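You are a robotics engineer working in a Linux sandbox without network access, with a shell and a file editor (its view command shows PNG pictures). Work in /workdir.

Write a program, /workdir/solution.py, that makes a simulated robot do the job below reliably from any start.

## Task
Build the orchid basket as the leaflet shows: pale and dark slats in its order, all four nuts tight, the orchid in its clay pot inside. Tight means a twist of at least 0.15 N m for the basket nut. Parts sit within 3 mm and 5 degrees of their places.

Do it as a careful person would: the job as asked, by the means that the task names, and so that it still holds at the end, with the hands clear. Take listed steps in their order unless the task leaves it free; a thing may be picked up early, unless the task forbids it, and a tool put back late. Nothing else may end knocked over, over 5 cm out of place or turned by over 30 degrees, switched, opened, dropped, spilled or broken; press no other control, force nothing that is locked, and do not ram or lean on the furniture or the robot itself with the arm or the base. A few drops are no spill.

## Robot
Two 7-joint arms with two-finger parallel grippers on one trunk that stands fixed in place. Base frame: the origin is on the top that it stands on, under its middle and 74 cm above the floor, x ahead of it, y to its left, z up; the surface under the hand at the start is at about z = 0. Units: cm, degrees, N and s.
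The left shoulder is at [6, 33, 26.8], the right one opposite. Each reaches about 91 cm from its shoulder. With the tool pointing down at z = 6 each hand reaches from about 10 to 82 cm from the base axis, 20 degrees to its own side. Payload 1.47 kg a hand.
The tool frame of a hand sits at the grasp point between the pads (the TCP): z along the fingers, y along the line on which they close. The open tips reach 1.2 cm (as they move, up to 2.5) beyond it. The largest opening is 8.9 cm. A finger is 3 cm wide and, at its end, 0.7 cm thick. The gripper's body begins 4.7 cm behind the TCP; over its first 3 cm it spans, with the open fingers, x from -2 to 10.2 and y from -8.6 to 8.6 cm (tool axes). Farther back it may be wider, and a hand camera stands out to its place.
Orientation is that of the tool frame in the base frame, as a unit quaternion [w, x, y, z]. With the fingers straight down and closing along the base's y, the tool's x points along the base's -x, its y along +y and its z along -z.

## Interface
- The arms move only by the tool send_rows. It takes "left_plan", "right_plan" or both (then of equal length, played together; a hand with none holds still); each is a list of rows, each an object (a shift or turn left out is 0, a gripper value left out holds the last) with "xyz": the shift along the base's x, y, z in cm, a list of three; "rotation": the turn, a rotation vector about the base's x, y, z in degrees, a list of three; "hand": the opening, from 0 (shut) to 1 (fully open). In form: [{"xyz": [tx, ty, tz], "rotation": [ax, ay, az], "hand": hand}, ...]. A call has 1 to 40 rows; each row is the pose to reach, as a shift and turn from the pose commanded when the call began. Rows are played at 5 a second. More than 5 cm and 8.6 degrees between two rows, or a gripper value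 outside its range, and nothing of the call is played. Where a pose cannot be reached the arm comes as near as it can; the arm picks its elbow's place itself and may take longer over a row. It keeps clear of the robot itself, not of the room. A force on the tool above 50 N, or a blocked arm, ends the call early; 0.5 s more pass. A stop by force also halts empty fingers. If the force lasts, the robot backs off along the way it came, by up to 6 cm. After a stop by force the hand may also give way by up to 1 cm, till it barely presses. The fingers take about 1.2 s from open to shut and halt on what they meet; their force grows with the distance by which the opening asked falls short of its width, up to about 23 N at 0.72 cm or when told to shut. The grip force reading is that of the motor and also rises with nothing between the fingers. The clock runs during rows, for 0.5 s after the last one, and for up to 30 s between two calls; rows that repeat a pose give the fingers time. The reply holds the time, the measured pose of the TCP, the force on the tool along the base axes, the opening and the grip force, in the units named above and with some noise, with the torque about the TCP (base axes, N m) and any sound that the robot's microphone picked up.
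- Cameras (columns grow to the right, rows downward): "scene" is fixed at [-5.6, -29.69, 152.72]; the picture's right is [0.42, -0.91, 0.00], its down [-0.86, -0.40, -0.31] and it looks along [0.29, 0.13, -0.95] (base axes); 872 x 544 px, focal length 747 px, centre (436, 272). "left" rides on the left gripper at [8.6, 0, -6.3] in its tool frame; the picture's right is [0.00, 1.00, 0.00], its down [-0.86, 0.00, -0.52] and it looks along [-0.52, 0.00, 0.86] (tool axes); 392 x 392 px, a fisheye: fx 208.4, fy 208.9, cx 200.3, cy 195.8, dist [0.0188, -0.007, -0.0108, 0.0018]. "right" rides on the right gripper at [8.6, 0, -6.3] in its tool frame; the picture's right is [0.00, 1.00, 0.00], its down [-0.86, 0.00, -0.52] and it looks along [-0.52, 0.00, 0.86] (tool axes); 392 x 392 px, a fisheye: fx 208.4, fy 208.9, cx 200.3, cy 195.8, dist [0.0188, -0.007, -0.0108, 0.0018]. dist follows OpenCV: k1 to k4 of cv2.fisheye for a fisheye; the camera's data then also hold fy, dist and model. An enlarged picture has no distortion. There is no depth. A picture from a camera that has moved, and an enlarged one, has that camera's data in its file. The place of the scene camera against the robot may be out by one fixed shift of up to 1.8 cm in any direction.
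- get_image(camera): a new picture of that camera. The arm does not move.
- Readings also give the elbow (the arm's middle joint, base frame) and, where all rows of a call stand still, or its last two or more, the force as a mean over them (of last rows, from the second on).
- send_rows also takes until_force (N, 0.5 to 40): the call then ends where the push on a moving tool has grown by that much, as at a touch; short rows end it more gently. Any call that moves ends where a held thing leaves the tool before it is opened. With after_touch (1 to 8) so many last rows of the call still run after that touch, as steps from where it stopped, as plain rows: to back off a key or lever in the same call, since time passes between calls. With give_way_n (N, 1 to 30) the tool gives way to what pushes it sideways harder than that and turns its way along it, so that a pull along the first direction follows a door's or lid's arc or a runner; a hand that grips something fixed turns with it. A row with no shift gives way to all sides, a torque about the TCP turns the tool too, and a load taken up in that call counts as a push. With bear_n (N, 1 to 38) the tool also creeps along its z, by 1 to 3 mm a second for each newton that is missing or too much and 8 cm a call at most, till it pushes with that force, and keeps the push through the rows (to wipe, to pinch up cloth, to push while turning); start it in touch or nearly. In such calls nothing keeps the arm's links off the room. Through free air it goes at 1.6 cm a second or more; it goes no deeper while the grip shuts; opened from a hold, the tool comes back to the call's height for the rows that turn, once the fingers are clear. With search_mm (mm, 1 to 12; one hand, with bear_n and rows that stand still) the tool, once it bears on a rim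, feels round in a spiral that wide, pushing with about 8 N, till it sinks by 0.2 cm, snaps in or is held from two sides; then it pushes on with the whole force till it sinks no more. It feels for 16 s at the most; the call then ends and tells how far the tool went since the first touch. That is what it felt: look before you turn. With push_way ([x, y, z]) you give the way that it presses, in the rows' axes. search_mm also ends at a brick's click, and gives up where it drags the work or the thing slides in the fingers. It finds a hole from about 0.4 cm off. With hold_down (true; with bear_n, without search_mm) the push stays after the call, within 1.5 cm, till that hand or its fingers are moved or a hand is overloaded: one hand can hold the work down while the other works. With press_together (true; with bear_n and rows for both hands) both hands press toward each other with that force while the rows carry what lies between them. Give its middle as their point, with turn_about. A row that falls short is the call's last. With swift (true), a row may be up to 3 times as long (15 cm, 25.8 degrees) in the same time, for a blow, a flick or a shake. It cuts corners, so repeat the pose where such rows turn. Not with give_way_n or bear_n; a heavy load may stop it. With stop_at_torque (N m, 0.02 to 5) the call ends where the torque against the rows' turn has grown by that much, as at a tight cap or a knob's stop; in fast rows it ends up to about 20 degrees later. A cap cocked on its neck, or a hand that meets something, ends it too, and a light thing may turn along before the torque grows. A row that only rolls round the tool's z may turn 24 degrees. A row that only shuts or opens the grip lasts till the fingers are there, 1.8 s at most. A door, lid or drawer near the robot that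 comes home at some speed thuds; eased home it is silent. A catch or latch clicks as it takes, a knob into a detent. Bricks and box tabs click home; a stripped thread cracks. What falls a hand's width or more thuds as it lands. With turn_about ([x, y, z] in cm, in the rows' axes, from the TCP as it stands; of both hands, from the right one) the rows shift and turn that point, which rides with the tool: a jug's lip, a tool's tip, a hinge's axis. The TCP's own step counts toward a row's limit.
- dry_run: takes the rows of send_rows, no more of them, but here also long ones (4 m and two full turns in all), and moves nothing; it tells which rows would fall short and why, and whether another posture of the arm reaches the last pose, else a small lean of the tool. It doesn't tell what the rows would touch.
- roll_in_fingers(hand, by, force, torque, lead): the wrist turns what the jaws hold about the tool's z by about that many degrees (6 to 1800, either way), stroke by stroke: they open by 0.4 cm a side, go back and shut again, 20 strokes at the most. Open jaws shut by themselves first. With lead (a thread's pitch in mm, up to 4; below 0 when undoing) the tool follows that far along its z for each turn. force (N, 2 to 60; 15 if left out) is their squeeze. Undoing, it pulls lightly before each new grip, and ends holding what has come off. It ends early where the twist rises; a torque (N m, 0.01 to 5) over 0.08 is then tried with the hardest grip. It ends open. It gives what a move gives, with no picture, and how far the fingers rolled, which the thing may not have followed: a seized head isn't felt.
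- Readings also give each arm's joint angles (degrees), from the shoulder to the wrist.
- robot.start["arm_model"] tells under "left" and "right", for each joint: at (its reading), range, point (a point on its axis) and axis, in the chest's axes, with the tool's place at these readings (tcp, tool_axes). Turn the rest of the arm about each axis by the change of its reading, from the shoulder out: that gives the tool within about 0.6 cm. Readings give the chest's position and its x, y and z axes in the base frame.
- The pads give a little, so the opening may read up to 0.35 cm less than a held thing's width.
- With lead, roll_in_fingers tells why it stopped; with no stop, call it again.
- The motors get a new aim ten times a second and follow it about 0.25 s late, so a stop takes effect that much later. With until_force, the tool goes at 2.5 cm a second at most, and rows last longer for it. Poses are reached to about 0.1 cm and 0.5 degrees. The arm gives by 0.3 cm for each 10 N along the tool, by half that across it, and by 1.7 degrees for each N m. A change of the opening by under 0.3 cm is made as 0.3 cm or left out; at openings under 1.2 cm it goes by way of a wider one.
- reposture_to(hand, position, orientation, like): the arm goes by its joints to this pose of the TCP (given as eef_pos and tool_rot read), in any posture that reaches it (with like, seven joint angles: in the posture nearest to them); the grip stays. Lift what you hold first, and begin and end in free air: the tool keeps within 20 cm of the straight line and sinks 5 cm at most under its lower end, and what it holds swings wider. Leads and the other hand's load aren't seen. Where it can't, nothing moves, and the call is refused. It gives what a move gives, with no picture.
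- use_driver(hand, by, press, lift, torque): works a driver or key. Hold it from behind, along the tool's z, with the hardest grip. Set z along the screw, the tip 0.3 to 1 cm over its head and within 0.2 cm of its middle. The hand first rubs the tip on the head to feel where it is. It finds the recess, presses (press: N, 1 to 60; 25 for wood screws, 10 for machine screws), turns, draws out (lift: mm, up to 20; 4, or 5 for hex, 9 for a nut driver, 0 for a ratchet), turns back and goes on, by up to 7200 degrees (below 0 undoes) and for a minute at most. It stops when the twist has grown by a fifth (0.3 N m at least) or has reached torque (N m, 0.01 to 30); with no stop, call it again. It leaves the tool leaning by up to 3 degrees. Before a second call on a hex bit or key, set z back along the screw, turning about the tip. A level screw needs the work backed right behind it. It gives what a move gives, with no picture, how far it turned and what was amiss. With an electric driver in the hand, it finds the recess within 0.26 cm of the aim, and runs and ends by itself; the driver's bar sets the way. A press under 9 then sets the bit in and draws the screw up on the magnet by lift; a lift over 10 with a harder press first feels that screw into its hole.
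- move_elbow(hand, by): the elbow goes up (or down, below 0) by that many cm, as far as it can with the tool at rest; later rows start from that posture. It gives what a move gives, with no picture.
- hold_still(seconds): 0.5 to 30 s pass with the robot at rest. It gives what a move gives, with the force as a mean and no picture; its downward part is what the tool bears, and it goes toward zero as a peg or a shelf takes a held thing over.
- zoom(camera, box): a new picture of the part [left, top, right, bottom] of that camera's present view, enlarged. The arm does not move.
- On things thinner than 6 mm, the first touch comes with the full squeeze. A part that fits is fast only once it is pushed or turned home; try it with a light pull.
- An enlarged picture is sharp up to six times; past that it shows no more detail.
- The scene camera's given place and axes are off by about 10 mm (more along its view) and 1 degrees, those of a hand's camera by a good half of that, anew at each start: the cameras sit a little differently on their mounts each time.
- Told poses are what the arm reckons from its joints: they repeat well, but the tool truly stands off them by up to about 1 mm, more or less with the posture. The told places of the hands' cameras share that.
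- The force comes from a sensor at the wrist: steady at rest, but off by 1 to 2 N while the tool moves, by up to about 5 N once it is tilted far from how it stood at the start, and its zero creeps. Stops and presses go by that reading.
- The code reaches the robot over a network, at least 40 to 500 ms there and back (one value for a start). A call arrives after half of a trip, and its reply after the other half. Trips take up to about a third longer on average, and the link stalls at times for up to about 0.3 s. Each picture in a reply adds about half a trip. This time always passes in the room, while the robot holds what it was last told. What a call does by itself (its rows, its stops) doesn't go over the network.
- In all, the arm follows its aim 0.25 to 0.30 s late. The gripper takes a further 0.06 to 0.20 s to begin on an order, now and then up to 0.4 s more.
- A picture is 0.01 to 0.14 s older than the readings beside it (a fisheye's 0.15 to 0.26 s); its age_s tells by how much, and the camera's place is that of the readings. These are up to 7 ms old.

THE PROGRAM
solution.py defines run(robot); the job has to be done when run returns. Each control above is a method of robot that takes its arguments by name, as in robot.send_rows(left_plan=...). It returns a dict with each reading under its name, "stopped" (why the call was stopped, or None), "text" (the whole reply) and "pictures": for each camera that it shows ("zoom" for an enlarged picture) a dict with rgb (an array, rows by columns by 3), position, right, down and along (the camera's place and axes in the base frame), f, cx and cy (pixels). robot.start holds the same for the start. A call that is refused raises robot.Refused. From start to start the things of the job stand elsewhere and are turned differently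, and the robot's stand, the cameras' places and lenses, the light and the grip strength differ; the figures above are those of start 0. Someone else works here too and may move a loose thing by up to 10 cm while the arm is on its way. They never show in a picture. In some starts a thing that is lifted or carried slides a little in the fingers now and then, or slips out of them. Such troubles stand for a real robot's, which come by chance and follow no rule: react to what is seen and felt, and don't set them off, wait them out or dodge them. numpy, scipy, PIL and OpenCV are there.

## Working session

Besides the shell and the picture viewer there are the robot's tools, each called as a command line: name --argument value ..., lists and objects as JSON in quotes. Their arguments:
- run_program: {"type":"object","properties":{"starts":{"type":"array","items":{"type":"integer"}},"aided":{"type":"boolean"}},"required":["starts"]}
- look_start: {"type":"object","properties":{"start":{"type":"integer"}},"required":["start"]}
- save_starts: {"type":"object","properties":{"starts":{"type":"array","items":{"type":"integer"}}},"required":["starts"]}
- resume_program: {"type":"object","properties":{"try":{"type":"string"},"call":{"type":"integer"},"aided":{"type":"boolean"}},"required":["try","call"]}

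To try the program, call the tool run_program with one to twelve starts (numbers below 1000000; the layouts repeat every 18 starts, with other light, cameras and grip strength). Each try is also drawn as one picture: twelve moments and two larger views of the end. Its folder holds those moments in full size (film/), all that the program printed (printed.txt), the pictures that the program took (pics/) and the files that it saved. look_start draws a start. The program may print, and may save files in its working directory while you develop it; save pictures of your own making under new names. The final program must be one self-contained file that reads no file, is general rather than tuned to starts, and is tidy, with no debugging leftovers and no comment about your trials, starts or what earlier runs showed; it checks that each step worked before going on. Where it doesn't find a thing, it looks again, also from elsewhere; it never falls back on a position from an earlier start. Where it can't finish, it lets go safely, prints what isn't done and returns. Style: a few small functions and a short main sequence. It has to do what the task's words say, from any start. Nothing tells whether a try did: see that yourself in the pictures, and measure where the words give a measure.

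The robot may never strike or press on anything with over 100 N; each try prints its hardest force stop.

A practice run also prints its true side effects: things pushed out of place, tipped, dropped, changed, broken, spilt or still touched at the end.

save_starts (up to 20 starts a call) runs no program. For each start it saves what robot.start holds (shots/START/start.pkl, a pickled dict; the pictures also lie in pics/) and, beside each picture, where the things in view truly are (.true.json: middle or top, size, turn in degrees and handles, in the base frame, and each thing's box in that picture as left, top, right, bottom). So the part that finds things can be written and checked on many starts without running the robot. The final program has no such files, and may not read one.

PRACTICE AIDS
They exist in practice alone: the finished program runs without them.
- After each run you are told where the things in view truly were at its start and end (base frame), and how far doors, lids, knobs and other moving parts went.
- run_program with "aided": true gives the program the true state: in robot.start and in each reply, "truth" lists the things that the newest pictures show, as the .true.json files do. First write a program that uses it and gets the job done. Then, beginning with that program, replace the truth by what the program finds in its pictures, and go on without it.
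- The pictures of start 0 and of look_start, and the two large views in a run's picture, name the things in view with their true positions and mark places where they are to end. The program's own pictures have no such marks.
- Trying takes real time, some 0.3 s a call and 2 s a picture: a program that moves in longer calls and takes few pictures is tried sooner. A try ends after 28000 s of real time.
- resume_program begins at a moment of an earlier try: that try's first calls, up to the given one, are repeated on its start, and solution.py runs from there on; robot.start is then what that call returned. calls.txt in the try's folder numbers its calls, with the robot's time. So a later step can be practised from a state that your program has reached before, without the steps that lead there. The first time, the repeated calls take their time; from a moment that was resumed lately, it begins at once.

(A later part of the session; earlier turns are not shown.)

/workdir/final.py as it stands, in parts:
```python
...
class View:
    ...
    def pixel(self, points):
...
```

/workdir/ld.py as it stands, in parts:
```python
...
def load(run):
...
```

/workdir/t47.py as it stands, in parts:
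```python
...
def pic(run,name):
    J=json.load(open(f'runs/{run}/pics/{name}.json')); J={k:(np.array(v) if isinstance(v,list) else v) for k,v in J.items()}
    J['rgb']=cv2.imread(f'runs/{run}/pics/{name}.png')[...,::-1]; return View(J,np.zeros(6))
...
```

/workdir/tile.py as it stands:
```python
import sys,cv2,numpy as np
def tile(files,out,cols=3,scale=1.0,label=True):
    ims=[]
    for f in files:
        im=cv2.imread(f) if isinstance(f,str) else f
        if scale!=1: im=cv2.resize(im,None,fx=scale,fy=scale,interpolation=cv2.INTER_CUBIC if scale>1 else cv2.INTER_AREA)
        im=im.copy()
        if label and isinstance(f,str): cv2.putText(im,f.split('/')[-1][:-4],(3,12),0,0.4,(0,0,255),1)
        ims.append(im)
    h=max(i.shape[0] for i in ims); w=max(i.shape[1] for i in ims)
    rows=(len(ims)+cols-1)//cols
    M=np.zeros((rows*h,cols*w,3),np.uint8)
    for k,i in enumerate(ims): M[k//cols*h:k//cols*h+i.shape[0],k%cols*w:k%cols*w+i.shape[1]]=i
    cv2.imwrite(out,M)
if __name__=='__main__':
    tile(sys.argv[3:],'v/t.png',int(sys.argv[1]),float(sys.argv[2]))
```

View /workdir/runs/034_start116/film.png

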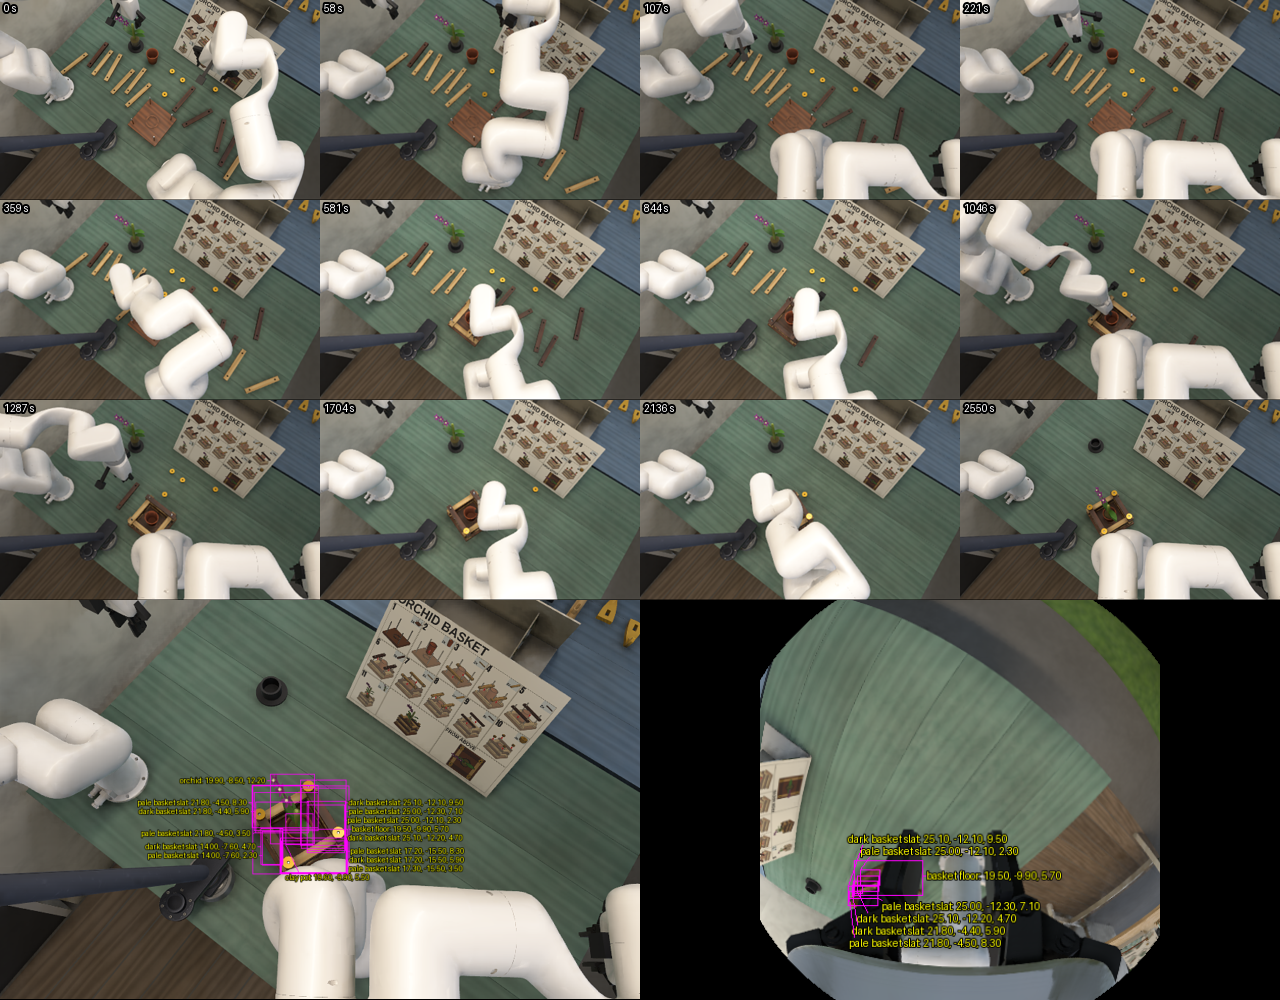

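```bash
cd /workdir && cat > t52.py <<'E'
import glob,json,re,cv2,numpy as np
from t47 import pic
from tile import tile
B={108:(35.9,-13),109:(26.6,-16.6),110:(31.4,-9.1),111:(39.1,-20.1),113:(35.9,-14.3),116:(19.5,-9.9),117:(35.5,-11.6),118:(34.2,-18.7),120:(28,-10.7),121:(25.7,-10.7),122:(35.3,-13),125:(31.1,24.7)}
ims=[]
for s,b in B.items():
    d=f'runs/034_start{s}'
    F=sorted([f for f in glob.glob(d+'/pics/*.json') if '/000_' not in f and 'true' not in f],key=lambda f:int(f.split('/')[-1].split('_')[0]))
    C=[l.split() for l in open(d+'/calls.txt')]; I=[k for k,c in enumerate(C) if c[-1] in('get_image','zoom')]
    assert len(I)==len(F),(len(I),len(F))
    P=[np.array(json.load(open(f))['position']) for f in F]
    hov=[k for k in range(len(I)-1) if C[I[k]][-1]=='get_image' and float(C[I[k]][1])>150 and C[I[k+1]][-1]=='get_image' and P[k][2]<21.6 and P[k+1][2]>P[k][2]+8]
    first=next(k for k in range(len(I)) if C[I[k]][-1]=='zoom')
    hov=[k for k in hov if k>first]
    lost=[(F[k].split('/')[-1][:-5],F[k+1].split('/')[-1][:-5],I[k+1]-I[k]-1) for k in hov if all(c[-1]=='send_rows' for c in C[I[k]+1:I[k+1]])]
    print(s,'hovers',len(hov),'lost?',lost)
    v=pic(f'034_start{s}',F[-1].split('/')[-1][:-5]); q=v.pixel(np.array([*b,10.])); h=85
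    x,y=np.clip(q,h,392-h).astype(int); im=cv2.resize(v.rgb[y-h:y+h,x-h:x+h,::-1].astype(np.uint8),(340,340),interpolation=cv2.INTER_CUBIC)
    cv2.putText(im,str(s),(4,18),0,.6,(255,255,255),2); ims.append(im)
tile(ims,'v/end034.png',4)
E
python3 t52.py; grep -n -B3 -A3 roll_in runs/034_start122/calls.txt | tail -18 | cut -d- -f2- | tr '\n' ';'; echo; grep -n roll_in runs/034_start122/calls.txt | sed -n 17,24p | tr '\n' ';'
```

```text
108 hovers 21 lost? [('223_right', '230_right', 6)]
109 hovers 22 lost? [('181_right', '189_right', 6), ('474_left', '478_left', 3)]
110 hovers 20 lost? []
111 hovers 19 lost? []
113 hovers 20 lost? [('170_right', '178_right', 6)]
116 hovers 23 lost? [('146_left', '151_left', 4)]
117 hovers 20 lost? []
118 hovers 22 lost? [('131_right', '140_right', 7), ('415_left', '425_left', 8), ('462_left', '470_left', 7)]
120 hovers 19 lost? [('405_left', '414_left', 8)]
121 hovers 23 lost? [('106_right', '116_right', 8), ('314_right', '321_right', 6), ('327_right', '334_right', 6)]
122 hovers 24 lost? [('141_right', '151_right', 8), ('223_right', '230_right', 6), ('716_right', '725_right', 8)]
125 hovers 23 lost? [('167_left', '175_left', 6)]
643 1954.4 s reposture_to;-;721 2142.2 s zoom;722 2144.3 s send_rows;723 2146.7 s send_rows;724:724 2175.7 s roll_in_fingers;725:725 2204.9 s roll_in_fingers;726:726 2233.6 s roll_in_fingers;727:727 2262.2 s roll_in_fingers;728:728 2291.4 s roll_in_fingers;729:729 2320.3 s roll_in_fingers;730:730 2380.3 s roll_in_fingers;731:731 2414.1 s roll_in_fingers;732:732 2435.7 s roll_in_fingers;733:733 2448.1 s roll_in_fingers;734 2449.9 s send_rows;735 2451.3 s reposture_to;736 2453.0 s reposture_to;
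633:633 1766.5 s roll_in_fingers;634:634 1795.6 s roll_in_fingers;635:635 1824.5 s roll_in_fingers;636:636 1853.7 s roll_in_fingers;637:637 1882.3 s roll_in_fingers;638:638 1911.7 s roll_in_fingers;639:639 1926.3 s roll_in_fingers;640:640 1949.7 s roll_in_fingers;
```

View /workdir/v/end034.png

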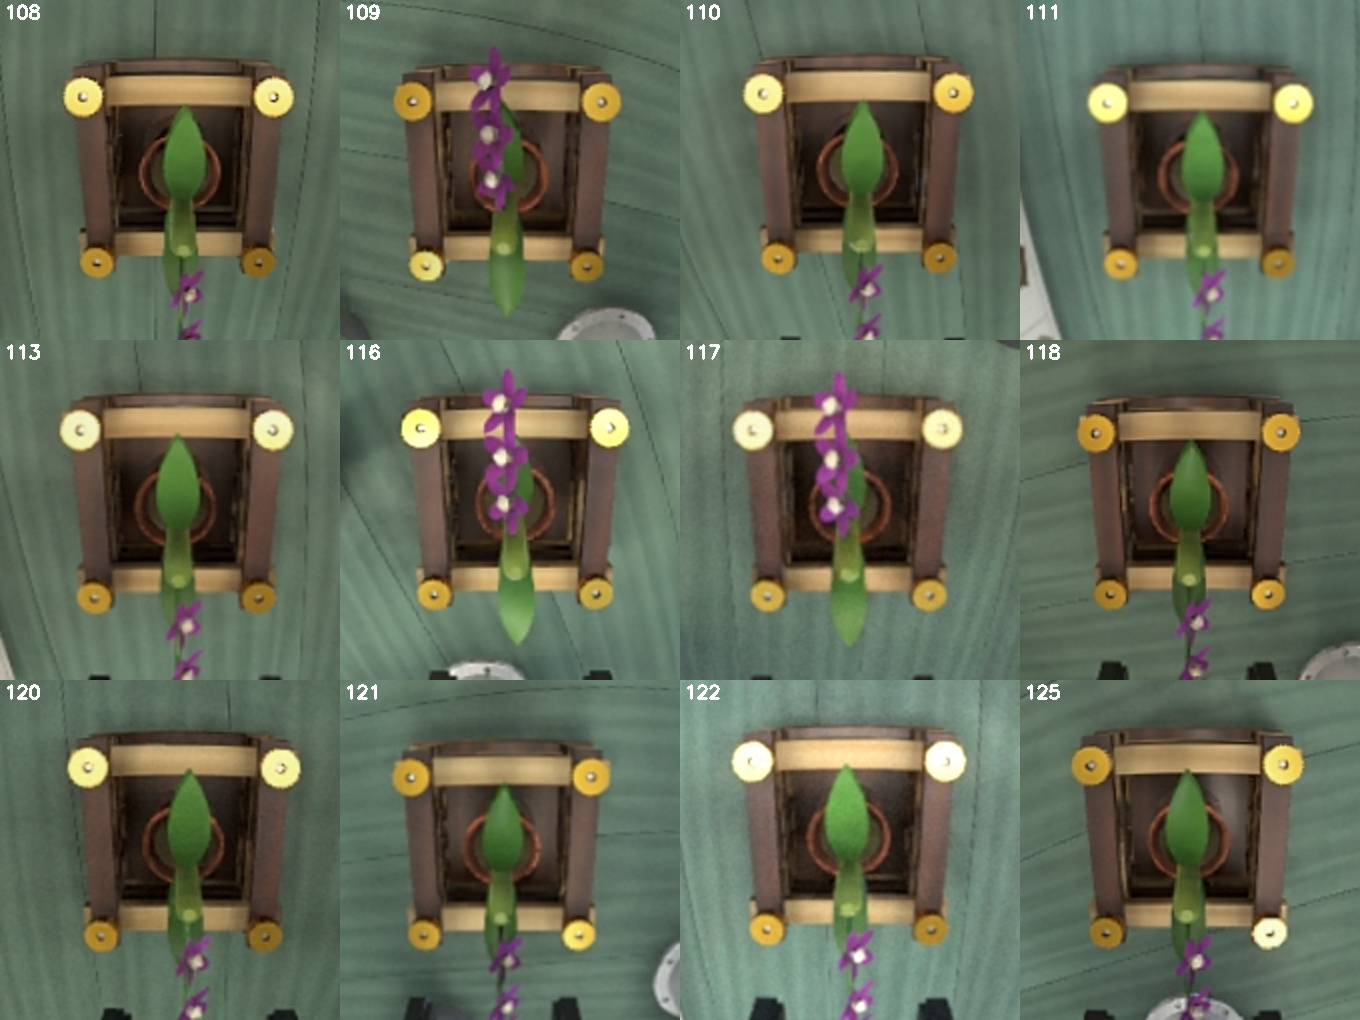

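```bash
cd /workdir && python3 - <<'E'
import cv2,numpy as np
from tile import tile
L={108:[('223_right','230_right')],109:[('181_right','189_right'),('474_left','478_left')],113:[('170_right','178_right')],116:[('146_left','151_left')],118:[('131_right','140_right'),('415_left','425_left'),('462_left','470_left')],120:[('405_left','414_left')],121:[('106_right','116_right'),('314_right','321_right'),('327_right','334_right')],122:[('141_right','151_right'),('223_right','230_right'),('716_right','725_right')],125:[('167_left','175_left')]}
ims=[]
for s,ps in L.items():
    for p in ps:
        pair=np.hstack([cv2.resize(cv2.imread(f'runs/034_start{s}/pics/{n}.png')[20:320,70:330],(182,210),interpolation=cv2.INTER_AREA) for n in p]+[np.full((210,6,3),255,np.uint8)])
        cv2.putText(pair,f'{s} {p[0][:3]}',(3,14),0,.5,(0,0,255),2); ims.append(pair)
tile(ims,'v/lost034.png',4)
E
```

```text
(no output)
```

View /workdir/v/lost034.png

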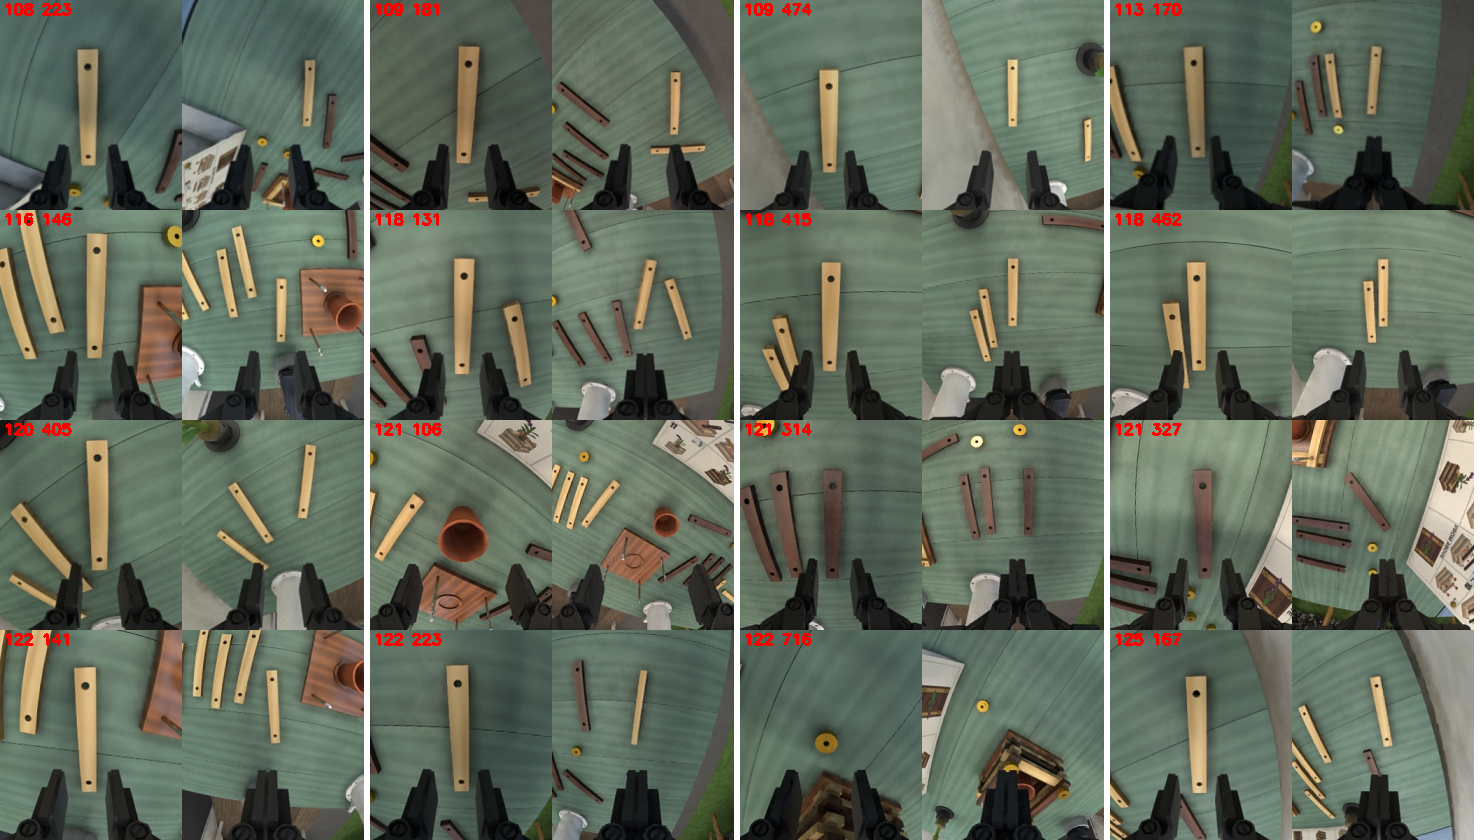

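```bash
cd /workdir && cmp solution.py runs/034_start125/solution.py && python3 -m py_compile solution.py && echo "identical to the tested file, compiles"; grep -nE "open\(|pickle|truth|note\(|DEV|imread|imwrite|start [0-9]|run [0-9]|TODO" solution.py; grep -n "print(" solution.py; grep -nE "^(import|from) " solution.py
```

```text
identical to the tested file, compiles
1545:        print("The basket is built.")
1547:        print(f"Stopped: {trouble}. Not done: {', '.join(steps)}.")
5:from dataclasses import dataclass, replace
6:from itertools import islice, product
8:import cv2
9:import numpy as np
10:from scipy.optimize import least_squares
11:from scipy.spatial import cKDTree
12:from scipy.spatial.transform import Rotation
```

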